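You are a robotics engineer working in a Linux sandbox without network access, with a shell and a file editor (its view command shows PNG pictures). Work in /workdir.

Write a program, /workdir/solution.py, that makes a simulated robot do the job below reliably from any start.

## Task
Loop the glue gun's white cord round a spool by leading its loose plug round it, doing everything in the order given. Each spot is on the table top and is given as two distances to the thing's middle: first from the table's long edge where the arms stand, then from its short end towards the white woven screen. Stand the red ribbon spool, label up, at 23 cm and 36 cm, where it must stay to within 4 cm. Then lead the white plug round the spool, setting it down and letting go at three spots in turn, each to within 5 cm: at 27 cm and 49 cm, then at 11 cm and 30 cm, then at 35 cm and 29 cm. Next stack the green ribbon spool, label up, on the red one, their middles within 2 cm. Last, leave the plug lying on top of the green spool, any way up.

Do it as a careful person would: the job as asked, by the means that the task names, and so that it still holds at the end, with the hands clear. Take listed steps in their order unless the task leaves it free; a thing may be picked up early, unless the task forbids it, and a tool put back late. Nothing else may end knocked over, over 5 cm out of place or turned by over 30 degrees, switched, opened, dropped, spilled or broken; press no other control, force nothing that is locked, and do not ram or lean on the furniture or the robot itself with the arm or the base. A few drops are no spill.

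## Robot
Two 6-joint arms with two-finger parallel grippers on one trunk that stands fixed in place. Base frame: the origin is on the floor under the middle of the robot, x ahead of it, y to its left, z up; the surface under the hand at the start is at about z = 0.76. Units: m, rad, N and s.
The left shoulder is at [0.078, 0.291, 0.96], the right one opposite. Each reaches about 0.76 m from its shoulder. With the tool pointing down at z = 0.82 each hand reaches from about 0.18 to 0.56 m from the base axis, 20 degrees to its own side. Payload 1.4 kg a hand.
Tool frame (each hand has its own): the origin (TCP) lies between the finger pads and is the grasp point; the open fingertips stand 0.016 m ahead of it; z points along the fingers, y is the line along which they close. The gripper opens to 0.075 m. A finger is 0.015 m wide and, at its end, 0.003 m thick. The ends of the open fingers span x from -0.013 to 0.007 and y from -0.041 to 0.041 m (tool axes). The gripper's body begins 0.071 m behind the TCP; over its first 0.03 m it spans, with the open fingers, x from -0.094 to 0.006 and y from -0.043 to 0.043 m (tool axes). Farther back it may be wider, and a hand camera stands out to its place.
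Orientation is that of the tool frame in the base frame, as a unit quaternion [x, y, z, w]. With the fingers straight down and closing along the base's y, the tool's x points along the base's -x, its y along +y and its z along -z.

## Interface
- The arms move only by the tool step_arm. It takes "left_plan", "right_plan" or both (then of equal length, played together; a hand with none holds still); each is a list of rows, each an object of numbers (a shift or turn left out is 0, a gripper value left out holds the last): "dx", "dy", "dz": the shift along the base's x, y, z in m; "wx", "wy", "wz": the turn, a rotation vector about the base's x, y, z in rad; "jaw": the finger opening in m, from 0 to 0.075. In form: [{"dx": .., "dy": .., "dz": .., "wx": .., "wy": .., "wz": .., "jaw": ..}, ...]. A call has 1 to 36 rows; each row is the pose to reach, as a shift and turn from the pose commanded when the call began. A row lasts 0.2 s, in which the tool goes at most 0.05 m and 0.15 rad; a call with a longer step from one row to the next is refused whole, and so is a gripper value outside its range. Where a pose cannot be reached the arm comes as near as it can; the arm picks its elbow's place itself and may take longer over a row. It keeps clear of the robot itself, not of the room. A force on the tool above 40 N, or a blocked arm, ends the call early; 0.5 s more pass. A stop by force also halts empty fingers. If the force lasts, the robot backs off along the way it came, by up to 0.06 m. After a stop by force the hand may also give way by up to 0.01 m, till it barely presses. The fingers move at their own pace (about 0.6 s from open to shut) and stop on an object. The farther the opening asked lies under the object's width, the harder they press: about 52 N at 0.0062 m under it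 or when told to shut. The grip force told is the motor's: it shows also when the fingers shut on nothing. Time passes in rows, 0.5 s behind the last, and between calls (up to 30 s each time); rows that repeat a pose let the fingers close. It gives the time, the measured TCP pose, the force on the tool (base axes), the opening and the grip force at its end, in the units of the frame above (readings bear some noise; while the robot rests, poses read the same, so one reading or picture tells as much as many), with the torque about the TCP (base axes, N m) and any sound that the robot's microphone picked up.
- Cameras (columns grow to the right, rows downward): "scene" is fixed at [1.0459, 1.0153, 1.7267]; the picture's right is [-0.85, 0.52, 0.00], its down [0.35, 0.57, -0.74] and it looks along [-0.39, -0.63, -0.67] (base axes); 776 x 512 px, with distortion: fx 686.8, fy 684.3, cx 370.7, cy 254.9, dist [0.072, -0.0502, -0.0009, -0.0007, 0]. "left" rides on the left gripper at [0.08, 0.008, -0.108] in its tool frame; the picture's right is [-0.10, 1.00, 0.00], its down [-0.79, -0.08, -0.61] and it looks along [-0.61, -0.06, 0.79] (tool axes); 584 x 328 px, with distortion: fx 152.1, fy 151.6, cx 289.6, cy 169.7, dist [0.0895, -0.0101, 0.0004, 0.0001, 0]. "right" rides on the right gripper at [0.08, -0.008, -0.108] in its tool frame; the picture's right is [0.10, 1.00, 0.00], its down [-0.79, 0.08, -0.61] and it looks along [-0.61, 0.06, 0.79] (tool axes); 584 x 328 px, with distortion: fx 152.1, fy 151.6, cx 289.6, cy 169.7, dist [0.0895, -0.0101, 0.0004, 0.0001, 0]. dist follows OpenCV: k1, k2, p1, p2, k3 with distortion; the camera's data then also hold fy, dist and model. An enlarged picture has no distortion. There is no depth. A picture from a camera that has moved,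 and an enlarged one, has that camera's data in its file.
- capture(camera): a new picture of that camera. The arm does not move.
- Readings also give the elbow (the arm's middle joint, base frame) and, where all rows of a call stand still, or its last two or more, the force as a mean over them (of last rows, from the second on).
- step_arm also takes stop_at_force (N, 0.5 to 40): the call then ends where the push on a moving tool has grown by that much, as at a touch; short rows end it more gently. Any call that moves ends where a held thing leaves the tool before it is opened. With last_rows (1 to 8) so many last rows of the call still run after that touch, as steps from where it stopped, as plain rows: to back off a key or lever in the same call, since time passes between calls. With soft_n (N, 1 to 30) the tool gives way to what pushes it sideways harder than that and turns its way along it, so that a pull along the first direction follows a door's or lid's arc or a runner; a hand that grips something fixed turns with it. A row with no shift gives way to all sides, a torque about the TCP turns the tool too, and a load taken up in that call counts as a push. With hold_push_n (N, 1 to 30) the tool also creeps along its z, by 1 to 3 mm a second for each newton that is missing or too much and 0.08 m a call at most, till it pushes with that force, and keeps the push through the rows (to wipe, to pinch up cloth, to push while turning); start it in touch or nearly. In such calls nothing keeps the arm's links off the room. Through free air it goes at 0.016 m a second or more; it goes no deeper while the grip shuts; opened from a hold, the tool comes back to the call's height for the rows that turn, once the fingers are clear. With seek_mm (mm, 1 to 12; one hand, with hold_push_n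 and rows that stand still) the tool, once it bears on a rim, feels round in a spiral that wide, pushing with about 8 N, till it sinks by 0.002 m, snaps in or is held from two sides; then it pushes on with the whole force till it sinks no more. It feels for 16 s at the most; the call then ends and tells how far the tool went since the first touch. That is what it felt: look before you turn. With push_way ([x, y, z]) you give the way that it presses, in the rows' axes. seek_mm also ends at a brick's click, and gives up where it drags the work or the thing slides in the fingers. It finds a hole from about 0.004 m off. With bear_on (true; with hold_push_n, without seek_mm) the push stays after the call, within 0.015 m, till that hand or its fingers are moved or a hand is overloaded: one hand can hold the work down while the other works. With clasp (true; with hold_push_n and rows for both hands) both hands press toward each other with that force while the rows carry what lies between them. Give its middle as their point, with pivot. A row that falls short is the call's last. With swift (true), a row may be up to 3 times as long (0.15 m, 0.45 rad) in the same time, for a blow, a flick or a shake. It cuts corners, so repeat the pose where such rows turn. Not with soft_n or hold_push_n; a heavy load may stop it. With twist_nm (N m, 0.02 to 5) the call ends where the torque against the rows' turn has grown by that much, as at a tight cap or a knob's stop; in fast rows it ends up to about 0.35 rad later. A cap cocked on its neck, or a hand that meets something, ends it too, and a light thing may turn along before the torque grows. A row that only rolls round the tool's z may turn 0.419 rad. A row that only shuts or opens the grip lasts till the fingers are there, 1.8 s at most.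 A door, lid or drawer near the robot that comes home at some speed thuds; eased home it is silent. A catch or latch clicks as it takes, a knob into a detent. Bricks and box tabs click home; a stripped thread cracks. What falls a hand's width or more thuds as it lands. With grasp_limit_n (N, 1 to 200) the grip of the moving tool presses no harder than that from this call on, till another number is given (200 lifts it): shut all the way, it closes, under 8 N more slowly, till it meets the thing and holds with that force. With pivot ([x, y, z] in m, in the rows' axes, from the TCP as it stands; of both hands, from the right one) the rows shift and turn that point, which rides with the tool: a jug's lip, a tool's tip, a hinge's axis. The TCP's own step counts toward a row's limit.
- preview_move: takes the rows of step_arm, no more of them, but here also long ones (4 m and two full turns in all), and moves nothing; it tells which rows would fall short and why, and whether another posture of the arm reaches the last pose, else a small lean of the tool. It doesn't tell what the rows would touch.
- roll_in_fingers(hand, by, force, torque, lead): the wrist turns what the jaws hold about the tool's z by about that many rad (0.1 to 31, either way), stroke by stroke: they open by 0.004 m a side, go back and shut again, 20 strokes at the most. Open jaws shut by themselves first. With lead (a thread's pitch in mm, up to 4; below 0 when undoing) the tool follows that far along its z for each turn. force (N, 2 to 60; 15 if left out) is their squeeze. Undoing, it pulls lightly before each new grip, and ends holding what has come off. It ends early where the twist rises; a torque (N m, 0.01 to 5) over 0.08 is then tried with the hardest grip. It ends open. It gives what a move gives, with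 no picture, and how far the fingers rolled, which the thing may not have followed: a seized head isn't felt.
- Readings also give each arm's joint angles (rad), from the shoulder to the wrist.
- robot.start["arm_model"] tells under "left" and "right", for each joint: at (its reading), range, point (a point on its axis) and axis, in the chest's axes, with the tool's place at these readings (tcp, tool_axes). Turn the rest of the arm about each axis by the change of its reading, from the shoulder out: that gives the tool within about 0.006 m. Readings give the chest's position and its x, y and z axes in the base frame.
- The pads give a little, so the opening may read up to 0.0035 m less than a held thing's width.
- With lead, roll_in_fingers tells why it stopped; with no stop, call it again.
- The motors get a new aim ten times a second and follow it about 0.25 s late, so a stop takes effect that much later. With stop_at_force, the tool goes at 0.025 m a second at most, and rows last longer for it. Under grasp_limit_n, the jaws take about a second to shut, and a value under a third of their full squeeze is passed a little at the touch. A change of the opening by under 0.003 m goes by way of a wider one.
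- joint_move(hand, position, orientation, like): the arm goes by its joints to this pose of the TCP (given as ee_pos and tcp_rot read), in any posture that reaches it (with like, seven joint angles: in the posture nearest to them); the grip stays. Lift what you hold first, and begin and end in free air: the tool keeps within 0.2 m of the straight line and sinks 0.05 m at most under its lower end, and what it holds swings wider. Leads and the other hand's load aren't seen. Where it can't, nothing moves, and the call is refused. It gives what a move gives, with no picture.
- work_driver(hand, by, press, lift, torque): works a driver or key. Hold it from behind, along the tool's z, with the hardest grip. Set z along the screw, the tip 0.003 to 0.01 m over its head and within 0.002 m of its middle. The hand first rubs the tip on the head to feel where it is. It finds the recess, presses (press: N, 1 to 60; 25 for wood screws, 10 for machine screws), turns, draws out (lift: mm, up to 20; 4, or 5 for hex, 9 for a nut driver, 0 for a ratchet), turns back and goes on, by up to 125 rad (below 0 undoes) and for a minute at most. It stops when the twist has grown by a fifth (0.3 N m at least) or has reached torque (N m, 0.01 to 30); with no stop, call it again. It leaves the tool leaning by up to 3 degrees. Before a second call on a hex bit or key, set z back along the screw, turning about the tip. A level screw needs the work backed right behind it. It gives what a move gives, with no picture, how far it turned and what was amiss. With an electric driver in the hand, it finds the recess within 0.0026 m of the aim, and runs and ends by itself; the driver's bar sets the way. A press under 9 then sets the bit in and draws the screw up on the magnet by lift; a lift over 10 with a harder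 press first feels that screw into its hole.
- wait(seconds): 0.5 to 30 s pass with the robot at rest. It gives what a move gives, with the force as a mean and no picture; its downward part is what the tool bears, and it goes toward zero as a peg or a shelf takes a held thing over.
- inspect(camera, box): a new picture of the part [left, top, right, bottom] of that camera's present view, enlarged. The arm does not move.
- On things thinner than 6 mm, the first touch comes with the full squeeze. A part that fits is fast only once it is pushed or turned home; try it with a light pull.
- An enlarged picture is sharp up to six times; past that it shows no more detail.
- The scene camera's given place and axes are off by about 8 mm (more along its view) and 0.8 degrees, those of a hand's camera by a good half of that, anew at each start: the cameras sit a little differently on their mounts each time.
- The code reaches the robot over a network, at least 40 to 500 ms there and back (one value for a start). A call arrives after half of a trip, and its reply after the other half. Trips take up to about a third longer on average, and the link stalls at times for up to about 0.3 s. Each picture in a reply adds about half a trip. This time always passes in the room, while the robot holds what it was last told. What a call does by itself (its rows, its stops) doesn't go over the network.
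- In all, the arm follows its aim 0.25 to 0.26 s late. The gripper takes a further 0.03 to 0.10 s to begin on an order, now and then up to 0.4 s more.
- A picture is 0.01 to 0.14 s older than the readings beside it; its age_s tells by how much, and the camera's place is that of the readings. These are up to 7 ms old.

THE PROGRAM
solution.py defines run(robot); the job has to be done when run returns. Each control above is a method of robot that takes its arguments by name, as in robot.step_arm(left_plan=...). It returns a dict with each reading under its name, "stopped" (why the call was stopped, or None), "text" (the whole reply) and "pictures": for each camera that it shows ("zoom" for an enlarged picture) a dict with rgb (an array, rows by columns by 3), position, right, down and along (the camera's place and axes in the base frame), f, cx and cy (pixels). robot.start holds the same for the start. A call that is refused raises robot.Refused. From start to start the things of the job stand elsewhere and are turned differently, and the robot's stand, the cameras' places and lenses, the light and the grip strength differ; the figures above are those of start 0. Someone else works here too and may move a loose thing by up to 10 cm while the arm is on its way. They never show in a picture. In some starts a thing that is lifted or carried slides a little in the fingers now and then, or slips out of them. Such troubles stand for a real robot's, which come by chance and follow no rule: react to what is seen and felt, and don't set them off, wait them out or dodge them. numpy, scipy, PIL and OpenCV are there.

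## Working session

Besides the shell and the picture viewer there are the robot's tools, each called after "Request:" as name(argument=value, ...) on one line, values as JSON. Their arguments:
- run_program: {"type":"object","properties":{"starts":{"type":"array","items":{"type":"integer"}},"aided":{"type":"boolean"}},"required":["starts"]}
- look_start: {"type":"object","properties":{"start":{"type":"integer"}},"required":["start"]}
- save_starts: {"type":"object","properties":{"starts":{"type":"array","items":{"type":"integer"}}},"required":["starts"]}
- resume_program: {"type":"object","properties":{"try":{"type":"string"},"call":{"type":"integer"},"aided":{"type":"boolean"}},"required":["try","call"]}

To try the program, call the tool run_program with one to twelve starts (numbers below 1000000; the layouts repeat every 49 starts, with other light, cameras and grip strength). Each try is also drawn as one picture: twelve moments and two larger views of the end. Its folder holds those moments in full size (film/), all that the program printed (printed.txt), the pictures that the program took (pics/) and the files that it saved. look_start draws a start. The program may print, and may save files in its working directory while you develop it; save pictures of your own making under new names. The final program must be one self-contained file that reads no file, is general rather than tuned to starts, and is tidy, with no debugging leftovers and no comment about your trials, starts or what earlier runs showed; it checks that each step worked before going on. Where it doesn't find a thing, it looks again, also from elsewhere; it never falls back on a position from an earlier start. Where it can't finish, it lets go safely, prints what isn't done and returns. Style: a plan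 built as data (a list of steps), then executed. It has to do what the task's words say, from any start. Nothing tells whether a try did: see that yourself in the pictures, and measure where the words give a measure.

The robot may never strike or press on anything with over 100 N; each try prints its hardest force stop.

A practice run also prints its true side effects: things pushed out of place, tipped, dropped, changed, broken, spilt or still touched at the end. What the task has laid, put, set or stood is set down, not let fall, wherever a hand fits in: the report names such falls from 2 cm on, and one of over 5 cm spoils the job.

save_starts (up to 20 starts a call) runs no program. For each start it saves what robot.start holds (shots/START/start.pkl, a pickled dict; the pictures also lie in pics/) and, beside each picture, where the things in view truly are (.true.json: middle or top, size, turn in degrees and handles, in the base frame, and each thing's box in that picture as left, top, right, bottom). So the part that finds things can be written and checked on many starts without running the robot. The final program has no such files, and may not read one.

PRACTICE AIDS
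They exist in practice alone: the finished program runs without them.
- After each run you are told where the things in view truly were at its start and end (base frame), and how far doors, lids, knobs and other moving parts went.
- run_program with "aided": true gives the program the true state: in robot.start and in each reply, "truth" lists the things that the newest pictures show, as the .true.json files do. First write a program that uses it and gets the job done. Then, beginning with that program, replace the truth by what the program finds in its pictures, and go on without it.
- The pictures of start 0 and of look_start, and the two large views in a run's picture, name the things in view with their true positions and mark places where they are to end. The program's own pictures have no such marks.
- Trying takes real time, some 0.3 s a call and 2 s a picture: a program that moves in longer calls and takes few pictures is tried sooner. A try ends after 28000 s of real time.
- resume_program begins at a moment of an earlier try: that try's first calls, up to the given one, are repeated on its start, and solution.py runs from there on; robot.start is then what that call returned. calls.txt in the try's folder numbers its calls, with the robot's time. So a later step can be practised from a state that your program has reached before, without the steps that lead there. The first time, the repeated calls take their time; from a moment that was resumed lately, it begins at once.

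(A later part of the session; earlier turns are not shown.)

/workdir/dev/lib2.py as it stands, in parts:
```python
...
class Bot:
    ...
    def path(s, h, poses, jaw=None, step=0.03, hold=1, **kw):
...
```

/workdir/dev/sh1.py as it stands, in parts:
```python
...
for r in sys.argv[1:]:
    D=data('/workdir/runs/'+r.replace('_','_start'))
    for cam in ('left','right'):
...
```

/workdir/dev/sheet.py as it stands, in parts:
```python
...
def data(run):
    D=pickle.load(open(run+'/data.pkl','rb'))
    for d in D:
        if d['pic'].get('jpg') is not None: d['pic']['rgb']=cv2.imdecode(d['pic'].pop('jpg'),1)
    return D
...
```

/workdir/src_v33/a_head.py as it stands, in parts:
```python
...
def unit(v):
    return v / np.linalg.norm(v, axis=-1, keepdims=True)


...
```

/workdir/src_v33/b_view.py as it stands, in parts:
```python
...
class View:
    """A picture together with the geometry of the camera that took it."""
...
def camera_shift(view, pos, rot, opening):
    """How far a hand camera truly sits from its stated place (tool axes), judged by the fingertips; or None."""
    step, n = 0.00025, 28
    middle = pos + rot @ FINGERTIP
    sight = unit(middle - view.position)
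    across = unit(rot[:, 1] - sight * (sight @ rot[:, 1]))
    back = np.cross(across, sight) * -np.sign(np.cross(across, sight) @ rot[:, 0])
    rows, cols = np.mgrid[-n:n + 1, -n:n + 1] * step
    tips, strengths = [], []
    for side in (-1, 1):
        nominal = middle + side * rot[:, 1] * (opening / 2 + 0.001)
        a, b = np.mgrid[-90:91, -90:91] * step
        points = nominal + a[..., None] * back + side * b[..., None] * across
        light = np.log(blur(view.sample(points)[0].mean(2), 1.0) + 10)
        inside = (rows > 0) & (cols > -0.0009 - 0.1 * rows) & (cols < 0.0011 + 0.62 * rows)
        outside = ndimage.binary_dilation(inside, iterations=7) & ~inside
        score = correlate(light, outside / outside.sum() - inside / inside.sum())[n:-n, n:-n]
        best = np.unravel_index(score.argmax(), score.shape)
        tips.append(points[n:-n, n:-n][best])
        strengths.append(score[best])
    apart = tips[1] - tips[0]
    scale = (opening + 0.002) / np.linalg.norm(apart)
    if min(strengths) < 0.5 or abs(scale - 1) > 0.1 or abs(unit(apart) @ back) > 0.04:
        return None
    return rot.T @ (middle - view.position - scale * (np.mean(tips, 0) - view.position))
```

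```bash
cd /workdir; sed -n 330,620p src/e_job.py
```

```text
            self.stand_spool("red", spot, 0.015)
            plan = self.plan_spool("green", self.spools["red"] + SPOOL_HEIGHT * UP)
            if plan is None:
                self.stand_spool("green", aside, 0.03)
            elif self.hover_over(plan[0], "red", plan[2]) and self.take_spool(plan[0], "green", plan[1]):
                base = "red" if attempt < 3 else None
                self.carry_spool(plan[0], "green", self.spools["red"] + SPOOL_HEIGHT * UP, plan[2], base)
        raise Unfinished("the green spool would not stand on the red one")


class Job(SpoolWork):
    """Finding and moving the plug, and the job as a whole."""

    def __init__(self, robot):
        super().__init__(robot)
        self.plug_seen_by = self.plug_start = self.easy_heading = None
        self.plug_missed = False

    def plug_level(self):
        return self.plug.centre[2] - plug_extent(self.plug.rot, -UP)

    def locate_plug(self, hand, guess, within):
        """Measure the plug from two sides with a hand's camera; True if both pictures show it near the guess."""
        levels = [TABLE_Z] + sorted(top[2] for top in self.spools.values() if gap(top, guess) < within + 0.02)[-1:]
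        side, self.plug_seen_by = 0.07 * np.sign(hand.reach.base[1]), None
        self.overlook(hand, guess, -side)
        first = hand.look(guess, within + 0.035)
        found = [(level, find_plug(first, guess, within, level)) for level in levels]
        note_plugs(self, "FIND", first, [plugs[0] for _, plugs in found])
        found = [(level, plugs) for level, plugs in found if plugs[0].score > PLUG_FAINT]
        if not found:
            return False
        middle = np.mean([plugs[0].centre for _, plugs in found], axis=0)
        self.overlook(hand, middle, side)
        second = hand.look(middle, 0.045 + 0.02 * len(found))
        agreed = [agreed_plug([first, second], [plugs, find_plug(second, plugs[0].centre, 0.03, level)], level)
                  for level, plugs in found]
        note_plugs(self, "PLUG", second, agreed)
        agreed = [plug for plug in agreed if plug and not any(
            gap(plug.centre, top) < SPOOL_RADIUS and plug.centre[2] < top[2] - 0.02 for top in self.spools.values())]
        if agreed:
            self.plug, self.plug_seen_by = max(agreed, key=lambda plug: plug.score), hand
        return bool(agreed)

    def search_plug(self, hand=None):
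        """Look for the plug where it was last, then over the table outwards from there."""
        last = self.plug.centre if self.plug else self.spot(0.4, 0.48, 0.025)
        if self.plug and self.locate_plug(hand or self.nearer_hand(last), last, 0.05):
            return
        spots = [self.spot(a, b, 0.025) for a, b in zip(*grid(np.arange(0.06, 0.55, 0.12), np.arange(0.06, 0.85, 0.12)))]
        tops = [top + 0.025 * UP for top in self.spools.values()]
        for spot in sorted([at_height(last, TABLE_Z + 0.025)] + spots + tops, key=lambda spot: gap(spot, last)):
            if self.locate_plug(self.nearer_hand(spot), spot, 0.08):
                return
        raise Unfinished("the plug was not found")

    def find_things(self):
        self.search_spool("green")
        self.search_spool("red")
        self.search_plug()
        self.plug_start, self.plug_seen_by = self.plug.centre, None

    def plug_grip(self):
        """The point at which to grip the plug as it lies, and the level direction in which the fingers close."""
        _, centre, rot = self.plug
        side = unit(np.cross(UP, rot[:, 1]) if abs(rot[2, 1]) < 0.7 else max(rot.T[::2], key=lambda a: -abs(a[2])) * FLAT)
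        middle = centre + side * (plug_extent(rot, side) - plug_extent(rot, -side)) / 2
        return middle + UP * np.clip(0.028 - plug_extent(rot, -UP), 0.0, 0.012), side

    def plug_way(self, places):
        """The grip's places for carrying the plug: up from where it lies, then a little above each of these."""
        grip = self.plug_grip()[0]
        first = at_height(grip, max(places[0][2], self.plug_level()))
        return np.array([first, *places]) + (grip[2] - self.plug_level() + 0.018) * UP

    def plan_carry(self, hand, places, turns):
        """The best grasp and orientations for carrying the plug over these places, turning it as told."""
        (grip, side), way, obstacles = self.plug_grip(), self.plug_way(places), self.obstacles("plug")
        flip, lean = grid([0, np.pi], np.arange(-1.2, 1.21, 0.1))
        square = tool_rotation(heading(side) + np.pi / 2 + flip, 0, 0, 0)
        square = Rotation.from_rotvec(np.outer(lean, side)).as_matrix() @ square
        twist, tip = grid(np.arange(-0.5, 0.51, 0.1), np.arange(-0.8, 0.81, 0.1))
        skews = Rotation.from_rotvec(np.outer(twist, UP) + np.outer(tip, np.cross(side, UP)))
        grasps = skews.as_matrix()[None] @ square[:, None]
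        pos = grip - grasps @ PLUG_GRIP + max(TABLE_Z - self.plug_level(), 0.0) * UP
        take = np.maximum(*(strain(hand, pos + part * back_off(grasps), grasps, obstacles) for part in (0.0, 0.8)))
        take += skews.magnitude() + 2 * np.maximum(skews.magnitude() - 0.3, 0) + self.mistrust(hand, grasps)

        extra = np.arange(-2.4, 2.41, 0.15)
        angles = np.r_[0.0, turns] + np.outer(extra, np.linspace(0, 1, len(way) + 1)[1:])
        rots = turn_z(angles)[None] @ square[:, None, None]
        strains = strain(hand, way - rots @ PLUG_GRIP, rots, obstacles)
        put = strains[..., -1] + 0.1 * np.minimum(strains[..., :-1], 3).sum(-1) + 0.8 * extra ** 2
        rolls = hand.reach.wrist_angles(way - rots @ PLUG_GRIP, rots)[..., 3]
        put += np.where((abs(np.diff(rolls)) < 2.5).all(-1), 0.0, np.inf)
        jump = abs(hand.reach.wrist_angles(pos, grasps)[..., 3, None] - rolls[:, None, :, 0]) > 2.5
        total = np.where(jump, np.inf, take[:, :, None] + put[:, None] + 0.4 * abs(lean)[:, None, None])
        i, j, k = np.unravel_index(total.argmin(), total.shape)
        note("  plan", hand.name, total.min(), np.degrees([lean[i], twist[j], tip[j], extra[k]]).round())
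        return Carry(total.min(), hand, grasps[i, j], rots[i, k])

    def choose_carry(self, places, turns):
        """The easiest carry by either hand, planned on that hand's own measure of the plug."""
        if self.plug_seen_by is None:
            self.search_plug()
        carries = [self.plan_carry(hand, places, turns) for hand in self.hands]
        for carry in sorted(carries, key=lambda carry: carry.cost + 0.2 * (carry.hand is not self.plug_seen_by)):
            if carry.hand is not self.plug_seen_by:
                self.search_plug(carry.hand)
                carry = self.plan_carry(carry.hand, places, turns)
            if carry.cost < 10:
                return carry
        raise Unfinished("the plug is out of reach")

    def follow_plug(self, hand, within, doubt):
        """Renew the plug's place from where the hand stands now; True if it shows there, lying as before."""
        view = hand.look(self.plug.centre, within + 0.035)
        plug = track_plug(view, self.plug, within, self.plug_level())
        note_plug(self, "TRACK", view, plug)
        if plug.score < PLUG_FAINT / 2 or angle_between(plug.rot, self.plug.rot) > min(0.15 + 3 * plug.score, 0.6):
            return False
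        self.plug = self.plug._replace(centre=view.nearest(plug.centre, self.plug.centre, np.array(doubt), 0.007))
        return True

    def grip_plug(self, hand, rot):
        """Bring the fingers round the plug's body, feel for the table beside it and shut them; True if they hold it."""
        def hover(distance):
            grip = self.plug_grip()[0] - rot @ PLUG_GRIP
            return at_height(grip, max(grip[2], level - tips + 0.001)) + distance * back_off(rot)

        planned, level, self.plug_seen_by = self.plug.centre, self.plug_level(), None
        tips = (hand_outline(OPEN) @ rot.T)[:, 2].min()
        self.take_turn(hand)
        hand.travel(hover(1.5), rot, OPEN)
        seen = self.follow_plug(hand, 0.04, (0.011, 0.011, 0.013))
        if not (seen or self.plug_missed) or gap(self.plug.centre, planned) > 0.035:
            self.plug_missed = not seen
            return False
        self.plug_missed = False
        hand.follow([(hover(0.8), rot)], spare=0.003)
        hand.settle(hover(0.8), rot, (0.005, 0.004, 0.006), 3)
        if level < TABLE_Z + 0.015:
            level = np.clip((TABLE_Z + self.plug_level()) / 2, TABLE_Z - 0.01, TABLE_Z + 0.01)
            hand.shift(at_height(hover(0.0), level + 0.018 - tips) - hand.pose()[0])
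            level = min(hand.touch_down(level + 0.005 - tips, 0.012, 0.014) + tips, TABLE_Z + 0.024)
        self.plug = self.plug._replace(centre=self.plug.centre + (level - 0.002 - self.plug_level()) * UP)
        self.follow_plug(hand, 0.025, (0.008, 0.008, 0.004))
        hand.shift(hover(0.0) - hand.pose()[0])
        hand.settle(hover(0.0), rot, (0.003, 0.004, 0.003), 3)
        shut = hand.set_jaw(0.0, PLUG_FORCE)
        note("  opening", hand.opening(), hand.pose()[0] - hover(0.0), "level", level - TABLE_Z)
        if shut and PLUG_WIDTHS[0] < hand.opening() < PLUG_WIDTHS[1]:
            note_inhand(self, hand, "grip")
            return True
        self.failed_grasps.append((hand, rot))
        self.let_go(hand)
        return False

    def let_go(self, hand):
        """Open the fingers slowly, so that the plug settles between them, and draw them back."""
        if hand.opening() > PLUG_WIDTHS[0]:
            hand.send([{"jaw": opening} for opening in np.repeat(np.arange(hand.opening() + 0.004, OPEN, 0.004), 2).tolist() + [OPEN]])
        hand.set_jaw(OPEN)
        hand.follow([(hand.aim[0] + 1.7 * back_off(hand.aim[1]), hand.aim[1])])

    def pass_over(self, hand, pose):
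        """Take the hand that holds the plug to a pose, rising on the way as far as it must to miss the spools."""
        (pos, rot), rises = hand.way([pose], 0.02), np.arange(0, 0.1, 0.005)
        free = clearance(pos + rises[:, None, None] * UP, rot, self.obstacles("plug")) > 0.002
        hand.follow(list(zip(pos + np.outer(ndimage.maximum_filter1d(rises[free.argmax(0)], 3), UP), rot)), 0.025)

    def carry_plug(self, carry, places):
        """Carry the plug over these places and set it down at the last; returns how many of them it got to."""
        hand, reached = carry.hand, -1
        if not self.grip_plug(hand, carry.grasp):
            return 0
        way = self.plug_way(places)
        hand.shift((0.02 + 3 * hand.play()) * UP)
        for pose in zip(way - carry.rots @ PLUG_GRIP + np.outer(np.arange(len(way)) == 0, 3 * hand.play() * UP), carry.rots):
            self.pass_over(hand, pose)
            note_way(self, hand, reached + 1, pose)
            if hand.opening() < PLUG_WIDTHS[0]:
                self.plug = self.plug._replace(centre=at_height(hand.pose()[0], TABLE_Z + 0.025))
                break
            reached += 1
        else:
            self.failed_grasps = []
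            hand.settle(*pose, (0.004, 0.004, 0.01), 2)
            note_inhand(self, hand, "over")
            hand.touch_down(pose[0][2] - 0.018, 0.01)
            self.plug = self.plug._replace(centre=at_height(hand.pose()[0], places[-1][2] + 0.025))
        note_held(self, hand)
        self.let_go(hand)
        return max(reached, 0)

    def lead_plug(self, spot, route):
        """Lead the plug along a route (spots, heights and turns in degrees) until it is seen lying at the spot."""
        goal = self.spot(*spot)
        places, turns = [self.spot(*row[:3]) for row in route], np.radians([row[3] for row in route])
        for attempt in range(12):
            carry = self.choose_carry(places, turns)
            done = self.carry_plug(carry, places)
            self.search_plug(carry.hand)
            miss = (goal - self.plug.centre) * FLAT
            note("  miss", miss)
            if done < len(places):
                places, turns = places[done:], turns[done:] - np.r_[0, turns][done]
            elif gap(miss, 0.0) < min(0.022 + 0.003 * attempt, 0.04) and self.plug_level() < TABLE_Z + 0.02:
                if self.easy_heading is None:
                    self.easy_heading = heading(self.plug.rot[:, 1]) - 0.35
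                return gap(miss, 0.0)
            else:
                lift = (0.06 if gap_to_way(self.spools["red"], self.plug.centre, goal) < 0.07 else 0.0) * UP
                places, turns = [goal + 0.03 * unit(miss) + lift, goal + 0.012 * unit(miss)], np.zeros(2)
        raise Unfinished("the plug would not stay at its spot")

    def plug_on_top(self, within):
        top = self.spools["green"]
        return gap(self.plug.centre, top) < within and self.plug.centre[2] > top[2] - 0.012

    def plug_stays(self, hand):
        """True if the plug is seen on the green spool or, where it can't be made out, hides much of its label."""
        found = self.locate_plug(hand, self.plug.centre, 0.04)
        top = self.see_spool(hand, "green")
        if top is None:
            top = self.study_spool(hand, "green")
        note("  on top?", self.plug.centre - top, self.plug_level(), found, label_hidden(hand.look(top, 0.06), "green", top))
        return self.plug_on_top(0.03) if found else label_hidden(hand.look(top, 0.06), "green", top) > 0.25

    def lay_plug(self, spot, aside, rest):
        """Lay the plug on the stack, after drawing slack into the cord, until it is seen to stay there."""
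        for attempt in range(6):
            if self.plug_seen_by is None:
                self.search_plug()
            top = self.spools["green"]
            pull = unit((self.plug_start - top) * FLAT)
            turn = np.clip(wrap(self.easy_heading - heading(self.plug.rot[:, 1])), -0.8, 0.8) if attempt == 0 else 0.0
            sway = pull + (self.plug.rot[2, 2] > 0.7) * unit(turn_z(turn) @ self.plug.rot[:, 1] * FLAT)
            route = np.array([(self.plug.centre - top) * FLAT + 0.07 * UP, 0.1 * UP - 0.08 * pull, 0.01 * UP - 0.007 * sway, -0.007 * sway])
            carry = self.choose_carry(top + route, [0.0, turn, turn, turn])
            if self.plug_on_top(0.06) or self.hover_over(carry.hand, "green", carry.rots[-1]):
                self.carry_plug(carry, self.spools["green"] + route)
            self.study_spool(carry.hand, "green")
            offset = self.stack_offset(carry.hand)
            if offset is None or gap(offset, 0.0) > 0.017 or gap(self.spools["red"], self.spot(*spot)) > 0.036:
                self.search_plug()
                if "green" in self.spools and gap(self.plug.centre, self.spools["green"]) < 0.07:
                    self.lead_plug(rest, [(*rest, 0.1, 0), (*rest, 0.0, 0)])
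                self.stack_spools(spot, aside)
            elif self.plug_stays(carry.hand):
                return
        raise Unfinished("the plug would not stay on the green spool")


# Spots: from the table's long edge and from its short end. Routes add the plug's height and its turn in degrees.
# The springy cord would push the light spool off its spot, so the routes round it lift the cord clear of it.
RED_SPOT, HANDOVER_SPOT, ASIDE_SPOT = (0.23, 0.36), (0.16, 0.4), (0.24, 0.08)
PLUG_SPOTS = [(0.27, 0.49), (0.11, 0.30), (0.35, 0.29)]
PLAN = [
    ("measure the table", Job.measure_table, {}),
    ("find the spools and the plug", Job.find_things, {}),
    ("stand the green spool between the hands", Job.stand_spool, dict(colour="green", spot=HANDOVER_SPOT, tolerance=0.04)),
    ("match the hands' measures", Job.match_hands, dict(colour="green")),
    ("stand the green spool out of the cord's way", Job.stand_spool, dict(colour="green", spot=ASIDE_SPOT, tolerance=0.04)),
    ("stand the red spool at its spot", Job.stand_spool, dict(colour="red", spot=RED_SPOT, tolerance=0.012)),
    ("lead the plug to the first spot", Job.lead_plug, dict(spot=PLUG_SPOTS[0], route=[
        (0.31, 0.5, 0.01, 0), (0.2, 0.51, 0.01, -5), (0.26, 0.495, 0.0, -15)])),
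    ("lead the plug to the second spot", Job.lead_plug, dict(spot=PLUG_SPOTS[1], route=[
        (0.13, 0.45, 0.16, -10), (0.06, 0.28, 0.14, -25), (0.105, 0.295, 0.11, -25), (0.107, 0.3, 0.0, -25)])),
    ("lead the plug to the third spot", Job.lead_plug, dict(spot=PLUG_SPOTS[2], route=[
        (0.11, 0.28, 0.18, 0), (0.23, 0.21, 0.16, -5), (0.365, 0.27, 0.1, -10), (0.353, 0.287, 0.0, -10)])),
    ("stack the green spool on the red one", Job.stack_spools, dict(spot=RED_SPOT, aside=ASIDE_SPOT)),
    ("lay the plug on the green spool", Job.lay_plug, dict(spot=RED_SPOT, aside=ASIDE_SPOT, rest=PLUG_SPOTS[2])),
]


def run(robot):
    job = Job(robot)
    for done, (name, step, details) in enumerate(PLAN):
        try:
            miss = step(job, **details)
        except (Unfinished, robot.Refused) as trouble:
            print(f"Stopped: {trouble}. Not done: {'; '.join(left for left, _, _ in PLAN[done:])}.")
            break
        print(f"Done: {name}." if miss is None else f"Done: {name}, seen {100 * miss:.1f} cm off.")
    job.clear_hands()
```

```bash
cd /workdir; cat src/c_plug.py; cat dev/sheet.py | head -60; cat build.sh; cat final.py
```

```text
# The plug's own axes: x across its pins, y along its cord, z from the pins to its back. Origin: its body's middle.
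PLUG_HALF, PLUG_ROUND = np.array([0.015, 0.017, 0.011]), 0.006
PIN_PLACE, PIN_RADIUS, PIN_LENGTH = 0.0095, 0.002, 0.019
SLEEVE_RADIUS, SLEEVE_LENGTH, CORD_RADIUS = 0.0042, 0.0155, 0.0019
Plug = namedtuple("Plug", "score centre rot")
PLUG_FAINT, PLUG_SURE = 0.12, 0.24  # the least scores of a plug in one picture and, as a mean, in two

# What a part's outline gains from an edge along it (two layers), pays for its length and gains from a whiter inside.
BODY_WEIGHTS, LEAD_WEIGHTS, PIN_WEIGHTS = np.float32([(1, 1, cost, white, white) for cost, white in
                                                      ((0.48, 0.28), (0.7, 0.68), (0.42, 0.0))])


def plug_rods():
    """The plug as short round rods: middle, direction, radius, length, the two faces they join and weights."""
    rods = []

    def add(a, b, radius, count, weights, faces=np.zeros((2, 3))):
        a, b = np.array(a), np.array(b)
        for part in (np.arange(count) + 0.5) / count:
            for side in (-1, 1):
                rods.append((a + part * (b - a), side * unit(b - a), radius, np.linalg.norm(b - a) / count, faces, weights))

    core = PLUG_HALF - PLUG_ROUND
    for i in range(3):
        along, u, v = np.roll(np.eye(3), -i, axis=0)
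        for faces in np.array([(u, v), (u, -v), (-u, v), (-u, -v)]):
            add((faces.sum(0) - 1.2 * along) * core, (faces.sum(0) + 1.2 * along) * core, PLUG_ROUND, 4, BODY_WEIGHTS, faces)
    root, end = PLUG_HALF[1], PLUG_HALF[1] + SLEEVE_LENGTH
    add((0, root, 0), (0, end, 0), SLEEVE_RADIUS, 3, LEAD_WEIGHTS)
    add((0, end, 0), (0, end + 0.01, 0), CORD_RADIUS, 2, LEAD_WEIGHTS)
    for x in (-PIN_PLACE, PIN_PLACE):
        add((x, 0, -PLUG_HALF[2]), (x, 0, -PLUG_HALF[2] - PIN_LENGTH), PIN_RADIUS, 4, PIN_WEIGHTS)
    return [np.array(part, np.float32) for part in zip(*rods)]


def plug_marks():
    """Points on the body's bare faces and on its rounded creases: place, direction (none on a face), faces."""
    middle, way, radius, _, faces, _ = (part[::4] for part in RODS)
    marks = [(m + r * unit(f.sum(0)), w, f) for m, w, r, f in zip(middle, way, radius, faces) if f.any()]
    for face in np.array([(1, 0, 0), (-1, 0, 0), (0, -1, 0), (0, 0, 1)]):
        for a, b in np.mgrid[-1:2, -1:2].reshape(2, -1).T:
            inside = 0.8 * (a * np.roll(face, 1) + b * np.roll(face, 2)) * (PLUG_HALF - PLUG_ROUND)
            marks.append((face * PLUG_HALF + inside, np.zeros(3), (face, face)))
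    return [np.array(part, np.float32) for part in zip(*marks)]


RODS = plug_rods()
MARKS = plug_marks()


def plug_extent(rot, way):
    """How far plugs so turned reach from their middle in a direction."""
    return (RODS[2] + (way @ rot) @ RODS[0].T).max(-1)


def plug_outline(centre, rot, eye):
    """The outline that plugs at these poses show to the eye: points, directions and visible lengths."""
    middle, way, radius, length, faces, _ = RODS
    rot = rot.astype(np.float32)
    sight = unit((eye - centre).astype(np.float32)[:, None] @ rot - middle)
    normal = np.cross(way, sight)
    lengths = length * np.linalg.norm(normal, axis=-1)
    normal = unit(normal + 1e-9)
    points = middle + radius[:, None] * normal
    lengths *= ((normal * faces[:, 0]).sum(-1) >= 0) & ((normal * faces[:, 1]).sum(-1) >= 0)
    slabs = (np.float32([-1, 1])[:, None, None, None] * np.float32(PLUG_HALF - 0.002) - points) / (sight + 1e-9)
    behind = (slabs.min(0).max(-1) < slabs.max(0).min(-1)) & (slabs.max(0).min(-1) > 0) & ~faces.any((1, 2))
    back = np.swapaxes(rot, 1, 2)
    return centre[:, None] + points @ back, way @ back, lengths * ~behind


class EdgeMap:
    """The sharp edges and the shading of a view, on a plane through a point and square to the line of sight."""

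    STEP = 0.0006

    def __init__(self, view, centre, half):
        self.eye, self.half = view.position, round(half / self.STEP)
        sight = unit(centre - self.eye)
        across = unit(np.cross(view.axes[1], sight))
        self.axes = np.array([across, np.cross(sight, across), sight])
        self.focal = np.linalg.norm(centre - self.eye) / self.STEP
        rows, cols = np.mgrid[-self.half:self.half + 1, -self.half:self.half + 1] * self.STEP
        self.points = centre + cols[..., None] * self.axes[0] + rows[..., None] * self.axes[1]
        rgb, shown = view.sample(self.points)
        r, g, b = np.moveaxis(np.log(rgb + 10), 2, 0)
        green = np.maximum(g - (r + b) / 2 - np.percentile(g - (r + b) / 2, 30) - 0.08, 0)
        tone = np.dstack([(r + g + b) / 3, b - r - 2 * green])
        fine, middle, coarse = (np.array(np.gradient(blur(tone, sigma), axis=(0, 1))) for sigma in (0.9, 2.0, 4.0))
        b, a = fine * np.clip(1 - (fine * coarse).sum(0) / ((fine * fine).sum(0) + 1e-9), 0, 1)
        aa, bb, ab = (a * a).sum(2), (b * b).sum(2), (a * b).sum(2)
        noise = max(2.5 * np.sqrt(np.median((aa + bb)[shown])), 0.003) if shown.any() else 1.0
        norm = np.maximum(aa + bb, 0.8 * ndimage.maximum_filter(aa + bb, 3)) + noise ** 2
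        b, a = middle[..., 1] / np.sqrt((middle[..., 1] ** 2).sum(0) + 0.008 ** 2)
        layers = [(aa - bb) / norm, 2 * ab / norm, np.ones_like(norm), a, b]
        self.sharp = blur(np.where(shown[..., None], np.dstack(layers), [0, 0, 0.8, 0, 0]), 0.55)
        self.soft = blur(self.sharp, 1.5) * np.float32([1.4, 1.4, 1, 1.2, 1.2])
        b, a = middle[..., 0]
        norm = a * a + b * b + 0.007 ** 2
        self.shade = np.dstack([(a * a - b * b) / norm, 2 * a * b / norm, 0.5 - (a * a + b * b) / norm])
        self.shade = (self.shade * shown[..., None]).astype(np.float32)

    def pixels(self, points):
        local = (points - self.eye) @ self.axes.T
        return (local[..., :2] / local[..., 2:] * self.focal + self.half).astype(np.float32)

    def lines(self, points, ways):
        """Pixels of short lines, and their directions in the map."""
        pixels = self.pixels(points)
        return pixels, heading(self.pixels(points + 0.002 * ways) - pixels)

    @staticmethod
    def factors(angle):
        """What turns the map's layers into the evidence for an outline with this direction."""
        return np.stack([-np.cos(2 * angle), -np.sin(2 * angle), -np.ones_like(angle), np.sin(angle), -np.cos(angle)], -1)

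    def outline(self, centre, rot):
        """Pixels along the outlines of plugs at these poses, with their directions and their weights."""
        points, ways, lengths = plug_outline(centre, rot, self.eye)
        kept = np.argsort(-lengths, axis=1)[:, :56]
        poses = np.arange(len(kept))[:, None]
        return (*self.lines(points[poses, kept], ways[poses, kept]), lengths[poses, kept, None] / 0.1 * RODS[5][kept])

    def match(self, centre, rot, soft=False):
        """How well the edges and the shading agree with plugs at these poses."""
        pixels, angle, weights = self.outline(centre, rot)
        found = cv2.remap(self.soft if soft else self.sharp, pixels, None, cv2.INTER_LINEAR)
        score = (found * self.factors(angle) * weights).sum((1, 2))
        place, way, faces = MARKS
        back = np.swapaxes(rot, 1, 2)
        facing = np.einsum("nk,mfk->nmf", (unit(self.eye - centre)[:, None] @ rot)[:, 0], faces).min(-1)
        pixels, angle = self.lines(centre[:, None] + place @ back, way @ back)
        found = cv2.remap(self.shade, pixels, None, cv2.INTER_LINEAR)
        crease = 0.037 * np.clip(facing / 0.3 - 0.5, 0, 1) * (1 + (found[..., :2] * self.factors(angle)[..., :2]).sum(-1))
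        face = 0.058 * np.clip(facing / 0.7 - 0.4, 0, 1) * found[..., 2]
        return score + np.where(way.any(1), crease, face).sum(-1)

    def scan(self, centre, rots, within):
        """For each orientation, the best score of the outline alone and its place within a distance of centre."""
        reach = round(within / self.STEP / 2)
        layers = np.moveaxis(self.sharp @ (self.factors(np.float32(np.arange(24) * np.pi / 12)) * BODY_WEIGHTS).T, 2, 0)
        layers = np.array([blur(ndimage.maximum_filter(layer, 3), 1.0)[::2, ::2] for layer in layers])
        windows = np.lib.stride_tricks.sliding_window_view(layers, (2 * reach + 1,) * 2, (1, 2))
        pixels, angle, weights = self.outline(centre + np.zeros((len(rots), 1)), rots)
        cols, rows = np.moveaxis(np.clip((pixels / 2).round().astype(int) - reach, 0, windows.shape[1] - 1), 2, 0)
        found, step = [], 2 * np.linalg.norm(centre - self.eye) / self.focal
        for kind, row, col, share, rot in zip((angle * 12 / np.pi).round().astype(int) % 24, rows, cols, weights[..., 0], rots):
            score = np.tensordot(share.astype(np.float32), windows[kind, row, col], 1)
            down, right = np.array(np.unravel_index(score.argmax(), score.shape)) - reach
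            found.append(Plug(score.max(), centre + step * (right * self.axes[0] + down * self.axes[1]), rot))
        return found


def refine_plug(edges, plug, level, stages):
    """Improve a pose of the plug by ever finer random trials; poses in which it rests on the level are favoured."""
    def score(centres, rots, soft=False):
        lifted = centres[:, 2] - level - plug_extent(rots, -UP)
        strain = (rots[:, 2, 1] / 0.6) ** 2 + (1 - rots[:, 2, 2]) ** 2 + np.minimum((lifted / 0.011) ** 2, 8)
        return edges.match(centres, rots, soft) - 0.02 * strain

    _, centre, rot = plug
    spread = np.array([0.0012, 0.0012, min(0.055 * edges.focal * edges.STEP, 0.01), 0.17, 0.17, 0.17])
    for stage in stages:
        steps = np.random.default_rng(stage).standard_normal((80, 6)) * spread * 0.92 ** stage
        frame = np.array([*edges.axes[:2], unit(centre - edges.eye)])
        scores = score(centre + steps[:, :3] @ frame, Rotation.from_rotvec(steps[:, 3:]).as_matrix() @ rot, stage < 6)
        step = steps[np.argsort(-scores)[:6]].mean(0)
        centre, rot = centre + step[:3] @ frame, Rotation.from_rotvec(step[3:]).as_matrix() @ rot
    return Plug(score(centre[None], rot[None])[0], centre, rot)


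def best_apart(plugs, count):
    """The best of these poses, leaving out those that are much like a better one."""
    kept = []
    for plug in sorted(plugs, key=lambda plug: -plug.score):
        if len(kept) < count and all(gap(plug.centre, o.centre) > 0.01 or np.trace(plug.rot.T @ o.rot) < 2.65 for o in kept):
            kept.append(plug)
    return kept


def find_plug(view, guess, within, level):
    """The likeliest poses of a plug that rests on a level within a distance of the guess."""
    angles = grid(np.arange(0, 360, 12), (-50, -20, 0, 20, 45), (0, -20, 20, -45, 45, -65, 65, -90, 90, -125, 125, 180))
    rots = Rotation.from_euler("ZXY", np.transpose(angles), degrees=True).as_matrix()
    doubt, centre = np.array([within / 2, within / 2, 0.008]), guess
    for within, rots, sizes in ((within, rots[::3], [1.0]), (0.012, rots, [0.9, 1.0, 1.1])):
        centre = view.nearest(centre, at_height(guess, level + 0.026), doubt)
        edges = EdgeMap(view, centre, within + 0.055)
        starts = [plug for size in sizes for plug in edges.scan(edges.eye + (centre - edges.eye) / size, rots, within)]
        if len(sizes) == 1:
            starts = [plug._replace(centre=view.nearest(plug.centre, at_height(guess, level + 0.026), doubt)) for plug in starts]
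        found = best_apart([refine_plug(edges, plug, level, range(0, 10, 2)) for plug in best_apart(starts, 16)], 4)
        centre = found[0].centre
    found = best_apart([refine_plug(edges, plug, level, range(2, 18)) for plug in found], 4)
    twins = [found[0]._replace(rot=found[0].rot @ twin) for twin in Rotation.create_group("O").as_matrix()]
    twins = best_apart([refine_plug(edges, plug, level, (5, 8, 11)) for plug in twins], 3)
    found += [refine_plug(edges, plug, level, range(2, 18)) for plug in twins]
    return best_apart(found, 3)


def track_plug(view, plug, within, level):
    """The pose of a plug that is turned about as given and lies within a distance of the given place."""
    edges = EdgeMap(view, plug.centre, within + 0.055)
    rots = Rotation.from_rotvec(0.17 * np.r_[np.zeros((1, 3)), np.eye(3), -np.eye(3)]).as_matrix() @ plug.rot
    starts = [start for size in (0.9, 1.0, 1.1) for start in edges.scan(edges.eye + (plug.centre - edges.eye) / size, rots, within)]
    return best_apart([refine_plug(edges, start, level, range(4, 18)) for start in best_apart(starts, 4)], 1)[0]


def agreed_plug(views, found, level):
    """The pose that suits two views best, given the poses found in each; None if they agree on none.

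    Its score is the lower, the farther the lines of sight cross from where a plug on this level would be.
    """
    pairs = [(plug, track_plug(views[1], plug, 0.03, level)) for plug in found[0]]
    pairs += [(track_plug(views[0], plug, 0.03, level), plug) for plug in found[1]]
    pairs = [(a, b) for a, b in pairs if min(a.score, b.score) > PLUG_FAINT and angle_between(a.rot, b.rot) < 0.5]
    pair = max(pairs, key=lambda pair: pair[0].score + pair[1].score, default=None)
    if pair is None or pair[0].score + pair[1].score < 2 * PLUG_SURE:
        return None
    scores, centres, rots = map(np.array, zip(*pair))
    rot = Rotation.from_matrix(rots).mean(scores).as_matrix()
    eyes = np.array([view.position for view in views])
    sights = centres - eyes
    crossing = eyes + sights * np.linalg.lstsq(sights.T * [1, -1], eyes[1] - eyes[0], rcond=None)[0][:, None]
    resting, seen = level + plug_extent(rot, -UP), np.array([crossing[:, 2].mean(), centres[:, 2].mean()])
    height = resting if (abs(seen - resting) < 0.016).any() else np.median([resting, *seen])
    note("     heights", *np.round((np.array([crossing[:, 2].mean(), *centres[:, 2]]) - level - plug_extent(rot, -UP)) * 1000), "miss", np.linalg.norm(crossing[0] - crossing[1]), scores)
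    score = scores.mean() - 10 * max(abs(seen[0] - resting) - 0.015, 0.0)
    centre = (eyes + sights * (height - eyes[:, 2:]) / sights[:, 2:]).mean(0)
    return Plug(score, centre, rot) if score > PLUG_FAINT else None


import sys,pickle,cv2,numpy as np
def data(run):
    D=pickle.load(open(run+'/data.pkl','rb'))
    for d in D:
        if d['pic'].get('jpg') is not None: d['pic']['rgb']=cv2.imdecode(d['pic'].pop('jpg'),1)
    return D
def sheet(ims,out='/workdir/dev/a.png',w=300,cols=6,labels=None,aspect=0.6):
    o=[]
    for i,im in enumerate(ims):
        if im.ndim==2: im=np.dstack([im]*3)
        im=np.clip(im,0,255).astype(np.uint8)
        h=int(w*aspect); s=min(w/im.shape[1],h/im.shape[0])
        im=cv2.resize(np.ascontiguousarray(im[:,:,::-1]),(int(im.shape[1]*s),int(im.shape[0]*s)),interpolation=cv2.INTER_AREA)
        im=np.pad(im,((0,h-im.shape[0]),(0,w-im.shape[1]),(0,0)))
        cv2.putText(im,str(labels[i] if labels else i),(3,14),0,0.45,(255,0,255),1); o.append(im)
    while len(o)%cols: o.append(o[0]*0)
    cv2.imwrite(out,np.vstack([np.hstack(o[i:i+cols]) for i in range(0,len(o),cols)]))
if __name__=='__main__':
    D=data(sys.argv[1])
    idx=[i for i,d in enumerate(D) if len(sys.argv)<3 or eval(sys.argv[2])]
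    w=int(sys.argv[3]) if len(sys.argv)>3 else 300
    sheet([D[i]['pic']['rgb'] for i in idx],w=w,cols=1800//w,labels=[f"{i} c{D[i]['n']} {D[i]['cam']} {D[i]['tag']}" for i in idx])
#!/bin/bash
# usage: build.sh dev/expN.py
cd /workdir
cat src/a_head.py src/b_view.py $(ls src/c_*.py 2>/dev/null) src/d_arm.py src/e_job.py dev/rec.py "$@" > solution.py
python3 -c "import ast;ast.parse(open('solution.py').read())"
"""Builds the tidy solution.py from src/."""
import re, ast
parts = []
for f in ("a_head", "b_view", "c_plug", "d_arm", "e_job"):
    text = open(f"/workdir/src/{f}.py").read()
    lines = [l for l in text.split("\n") if not re.match(r"\s*note\w*\(", l) and not l.rstrip().endswith("# DEV")]
    parts.append("\n".join(lines).strip("\n"))
out = "\n\n\n".join(parts) + "\n"
ast.parse(out)
assert "note" not in out and "DEV" not in out
open("/workdir/solution.py", "w").write(out)
print(len(out.split("\n")), "lines; longest", max(map(len, out.split("\n"))))
```

```bash
cd /workdir; grep -rho "out of reach[^\n]*" runs/035_*/log.txt runs/036*/log.txt runs/037*/log.txt 2>/dev/null | cut -c1-420 | sed -e 's/[0-9.]\+/N/g' | sort | uniq -c | sort -rn | head -20; grep -rh "out of reach" runs/035_start196018/log.txt | head -3 | cut -c1-700; cat dev/rec.py | head -90
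```

```text
# ---- development recorder
import pickle as _pickle, traceback as _tb
_LOG=open('log.txt','w'); _DATA=[]; _TRUTH={}
np.set_printoptions(precision=4,suppress=True,linewidth=200)
def note(*a):
    print(*[round(x,4) if isinstance(x,float) else x for x in a],file=_LOG); _LOG.flush()
class _Rec:
    def __init__(s,r): s._r=r; s.start=r.start; s.Refused=r.Refused; s.last=r.start; s.tag=''; s.n=0
    def __getattr__(s,name):
        f=getattr(s._r,name)
        def call(**kw):
            r=f(**kw); s.n+=1
            if 'time_s' in r: s.last=r
            if r.get('stopped'): note('   STOP',name,r['stopped'])
            extra=[l for l in r['text'].split('\n') if 'sound' in l or 'short' in l or 'heard' in l]
            if extra: note('   TEXT',extra[0][:10],extra[0][-95:])
            for t in r.get('truth') or []:
                if t['name']=='glue gun plug': _TRUTH['plug']=t
            for k,p in r.get('pictures',{}).items():
                cam=kw.get('camera',k); q=dict(p); q['rgb']=None
                q['jpg']=cv2.imencode('.png',p['rgb'])[1]
                _DATA.append(dict(n=s.n,cam=cam,zoom=k=='zoom',tag=_tb.extract_stack()[-4].name+'/'+_tb.extract_stack()[-3].name,pic=q,t=s.last['time_s'],
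                    truth=[t for t in r.get('truth') or [] if t['name'] in('glue gun plug','ribbon spool','craft table far end')],
                    pose=None if cam=='scene' else (np.array(s.last[cam+'_ee_pos']),Rotation.from_quat(s.last[cam+'_tcp_rot']).as_matrix()),
                    opening=None if cam=='scene' else s.last[cam+'_opening']))
            return r
        return call
```

```bash
cd /workdir/dev; cat > sh2.py <<'E'
import sys,glob; sys.path.insert(0,'/workdir/dev')
from sheet import *
for f in ('a_head','b_view'):
    s=open(f'/workdir/src/{f}.py').read()
    s=s.replace("    if min(strengths) < 0.5 or abs(scale","    camera_shift.info=(min(strengths),scale,unit(apart)@back,*(1000*rot.T @ (middle - view.position - scale * (np.mean(tips, 0) - view.position))))\n    if min(strengths) < 0.5 or abs(scale")
    exec(s)
np.set_printoptions(precision=3,suppress=True,linewidth=200)
for pat in sys.argv[1:]:
  for r in sorted(glob.glob('/workdir/runs/'+pat.replace('_','_start'))):
    try: D=data(r)
    except Exception as e: continue
    for cam in ('left','right'):
        S=[];ok=0
        for i,d in enumerate(D):
            if d['cam']==cam and d['zoom'] and d['opening']>0.05:
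                s=camera_shift(View(d['pic']),*d['pose'],d['opening']); ok+=s is not None
                S.append(camera_shift.info)
        S=np.array(S); print(r.split('/')[-1],cam,ok,'of',len(S),'med',np.median(S,0),'mad',np.median(abs(S-np.median(S,0)),0))
E
python3 sh2.py '035_*' '034_*'
```

```text
035_start102900 left 0 of 82 med [ 0.752  0.888  0.017 -5.428  3.49  15.83 ] mad [0.048 0.003 0.003 0.16  0.125 0.252]
035_start102900 right 8 of 23 med [ 0.562  1.    -0.007  0.405 -0.9    0.339] mad [0.128 0.08  0.057 4.279 1.956 7.92 ]
035_start110254 left 25 of 39 med [ 0.729  0.974  0.013 -1.716  1.839  3.569] mad [0.182 0.003 0.003 0.427 0.394 0.489]
035_start110254 right 9 of 17 med [ 0.646  0.975 -0.013 -6.278 -0.682  0.545] mad [0.198 0.009 0.019 0.597 0.34  0.829]
035_start122512 left 18 of 36 med [ 0.669  1.006  0.02  -0.959  3.655 -1.221] mad [0.275 0.006 0.008 0.807 0.5   0.99 ]
035_start122512 right 9 of 34 med [ 0.478  0.997 -0.003  0.858 -0.222  1.049] mad [ 0.149  0.113  0.076  8.568  3.657 12.964]
035_start147014 left 34 of 59 med [ 0.756  0.99  -0.    -0.442 -2.141  1.077] mad [0.178 0.003 0.003 0.383 0.317 0.502]
035_start147014 right 4 of 7 med [ 0.738  0.969 -0.006 -5.17   1.69   1.865] mad [0.199 0.006 0.013 1.273 0.391 0.249]
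035_start196018 left 43 of 74 med [ 0.64   0.968  0.003 -5.733 -1.561  1.853] mad [0.08  0.006 0.006 0.317 0.163 0.741]
035_start196018 right 12 of 22 med [ 0.606  1.006 -0.007 -0.032 -0.476 -1.038] mad [0.188 0.005 0.016 0.557 0.424 0.56 ]
035_start245030 left 32 of 56 med [ 0.659  0.972  0.006 -2.514  0.777  3.237] mad [0.207 0.003 0.008 0.25  0.292 0.51 ]
035_start245030 right 3 of 5 med [ 0.57   0.966 -0.009 -5.376 -1.066  2.731] mad [0.34  0.    0.003 0.239 0.475 0.095]
035_start294037 left 53 of 75 med [ 0.785  1.033  0.017  2.085  2.077 -4.103] mad [0.134 0.003 0.003 0.283 0.246 0.474]
035_start294037 right 17 of 30 med [ 0.64   1.027  0.     2.197  1.086 -3.241] mad [0.229 0.007 0.003 0.395 0.361 0.829]
035_start343039 left 22 of 40 med [ 0.702  1.04   0.007  3.383  4.474 -4.387] mad [0.268 0.005 0.003 0.267 0.253 0.736]
035_start343039 right 8 of 19 med [0.557 0.948 0.    1.493 0.162 9.496] mad [0.15  0.008 0.009 6.06  1.739 3.336]
035_start392041 left 25 of 48 med [ 0.625  1.006  0.01  -4.136 -1.204 -3.509] mad [0.183 0.004 0.006 0.332 0.397 0.714]
035_start392041 right 6 of 12 med [ 0.688  1.037 -0.003  5.362 -3.875 -2.842] mad [0.193 0.01  0.056 0.268 0.65  1.843]
035_start441043 left 24 of 40 med [ 0.748  1.017  0.003  2.508  0.463 -1.321] mad [0.131 0.003 0.005 0.132 0.3   0.499]
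035_start441043 right 12 of 26 med [ 0.526  0.984 -0.016 -1.336  0.001  1.99 ] mad [0.194 0.005 0.003 0.739 0.304 0.482]
035_start490048 left 28 of 45 med [ 0.772  1.     0.01  -0.628  1.997 -0.15 ] mad [0.154 0.003 0.003 0.253 0.25  0.487]
035_start490048 right 4 of 7 med [ 0.95   1.    -0.011  2.834 -2.655  1.84 ] mad [0.07  0.003 0.002 0.115 0.41  0.525]
035_start539047 left 28 of 45 med [ 0.805  1.041  0.021  2.24   3.427 -5.242] mad [0.123 0.004 0.004 0.241 0.269 0.487]
035_start539047 right 9 of 19 med [ 0.566  1.027 -0.007 -2.072 -2.102 -5.63 ] mad [0.24  0.054 0.025 3.465 1.557 6.866]
034_start1025 left 25 of 42 med [ 0.726  0.971  0.006 -2.348  0.141  3.422] mad [0.144 0.003 0.    0.32  0.247 0.494]
034_start1025 right 5 of 13 med [ 0.591  1.02  -0.003  3.814  2.127 -1.381] mad [0.209 0.043 0.003 4.934 0.658 3.142]
034_start1027 left 42 of 63 med [ 0.702  0.997  0.01  -2.437  6.069 -0.512] mad [0.179 0.003 0.003 0.318 0.331 0.461]
034_start1027 right 6 of 13 med [ 0.637  0.962 -0.009 -0.728 -2.342  6.065] mad [0.325 0.036 0.032 1.815 1.733 8.836]
034_start12345 left 16 of 32 med [ 0.53   1.01   0.007  1.389  0.33  -0.753] mad [0.318 0.003 0.006 0.305 0.231 0.621]
034_start12345 right 11 of 22 med [ 0.627  0.984  0.    -2.749 -1.472  1.161] mad [0.197 0.005 0.011 0.665 0.301 0.745]
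034_start297 left 26 of 37 med [ 0.76   1.056  0.011  1.956  3.339 -7.939] mad [0.201 0.004 0.003 0.336 0.253 0.521]
034_start297 right 8 of 18 med [ 0.569  1.023 -0.013  4.223  1.659 -1.533] mad [0.275 0.051 0.044 0.986 1.908 7.492]
034_start300 left 25 of 42 med [ 0.755  0.997  0.007  0.361 -0.025  0.716] mad [0.181 0.003 0.004 0.29  0.225 0.395]
034_start300 right 6 of 15 med [ 0.547  0.975 -0.006  0.128  4.227  3.899] mad [ 0.427  0.133  0.072  6.678  3.468 18.343]
034_start34567 left 23 of 45 med [ 0.68   1.041  0.014  6.91  -2.81  -2.77 ] mad [0.231 0.007 0.007 0.422 0.387 1.203]
034_start34567 right 11 of 22 med [ 0.562  1.006 -0.016  1.516 -4.656  0.332] mad [0.136 0.005 0.003 0.516 0.377 0.501]
034_start45678 left 22 of 36 med [ 0.701  0.994  0.003 -1.117  0.121  0.174] mad [0.245 0.003 0.003 0.332 0.239 0.386]
034_start45678 right 10 of 23 med [ 0.549  1.003 -0.013  1.063 -1.059  0.177] mad [0.109 0.028 0.013 0.48  0.344 3.934]
034_start72 left 32 of 50 med [ 0.725  0.99   0.013 -1.342  3.171  0.916] mad [0.185 0.003 0.003 0.294 0.27  0.455]
034_start72 right 0 of 2 med [  0.02    1.22    0.004   7.519   1.706 -32.614] mad [ 0.004  0.063  0.004  4.056  7.476 12.43 ]
034_start7777 left 31 of 44 med [ 0.721  0.984  0.006 -0.486  1.562  2.7  ] mad [0.134 0.003 0.003 0.32  0.23  0.409]
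034_start7777 right 8 of 18 med [ 0.588  0.981 -0.01  -0.85  -0.749  2.92 ] mad [0.187 0.003 0.011 0.652 0.65  0.454]
034_start78901 left 22 of 35 med [ 0.727  0.918  0.006 -9.334 -3.732  7.831] mad [0.16  0.002 0.003 0.325 0.245 0.471]
034_start78901 right 12 of 21 med [ 0.645  0.936 -0.006 -8.8    2.265  5.5  ] mad [0.189 0.003 0.003 0.199 0.356 0.395]
```

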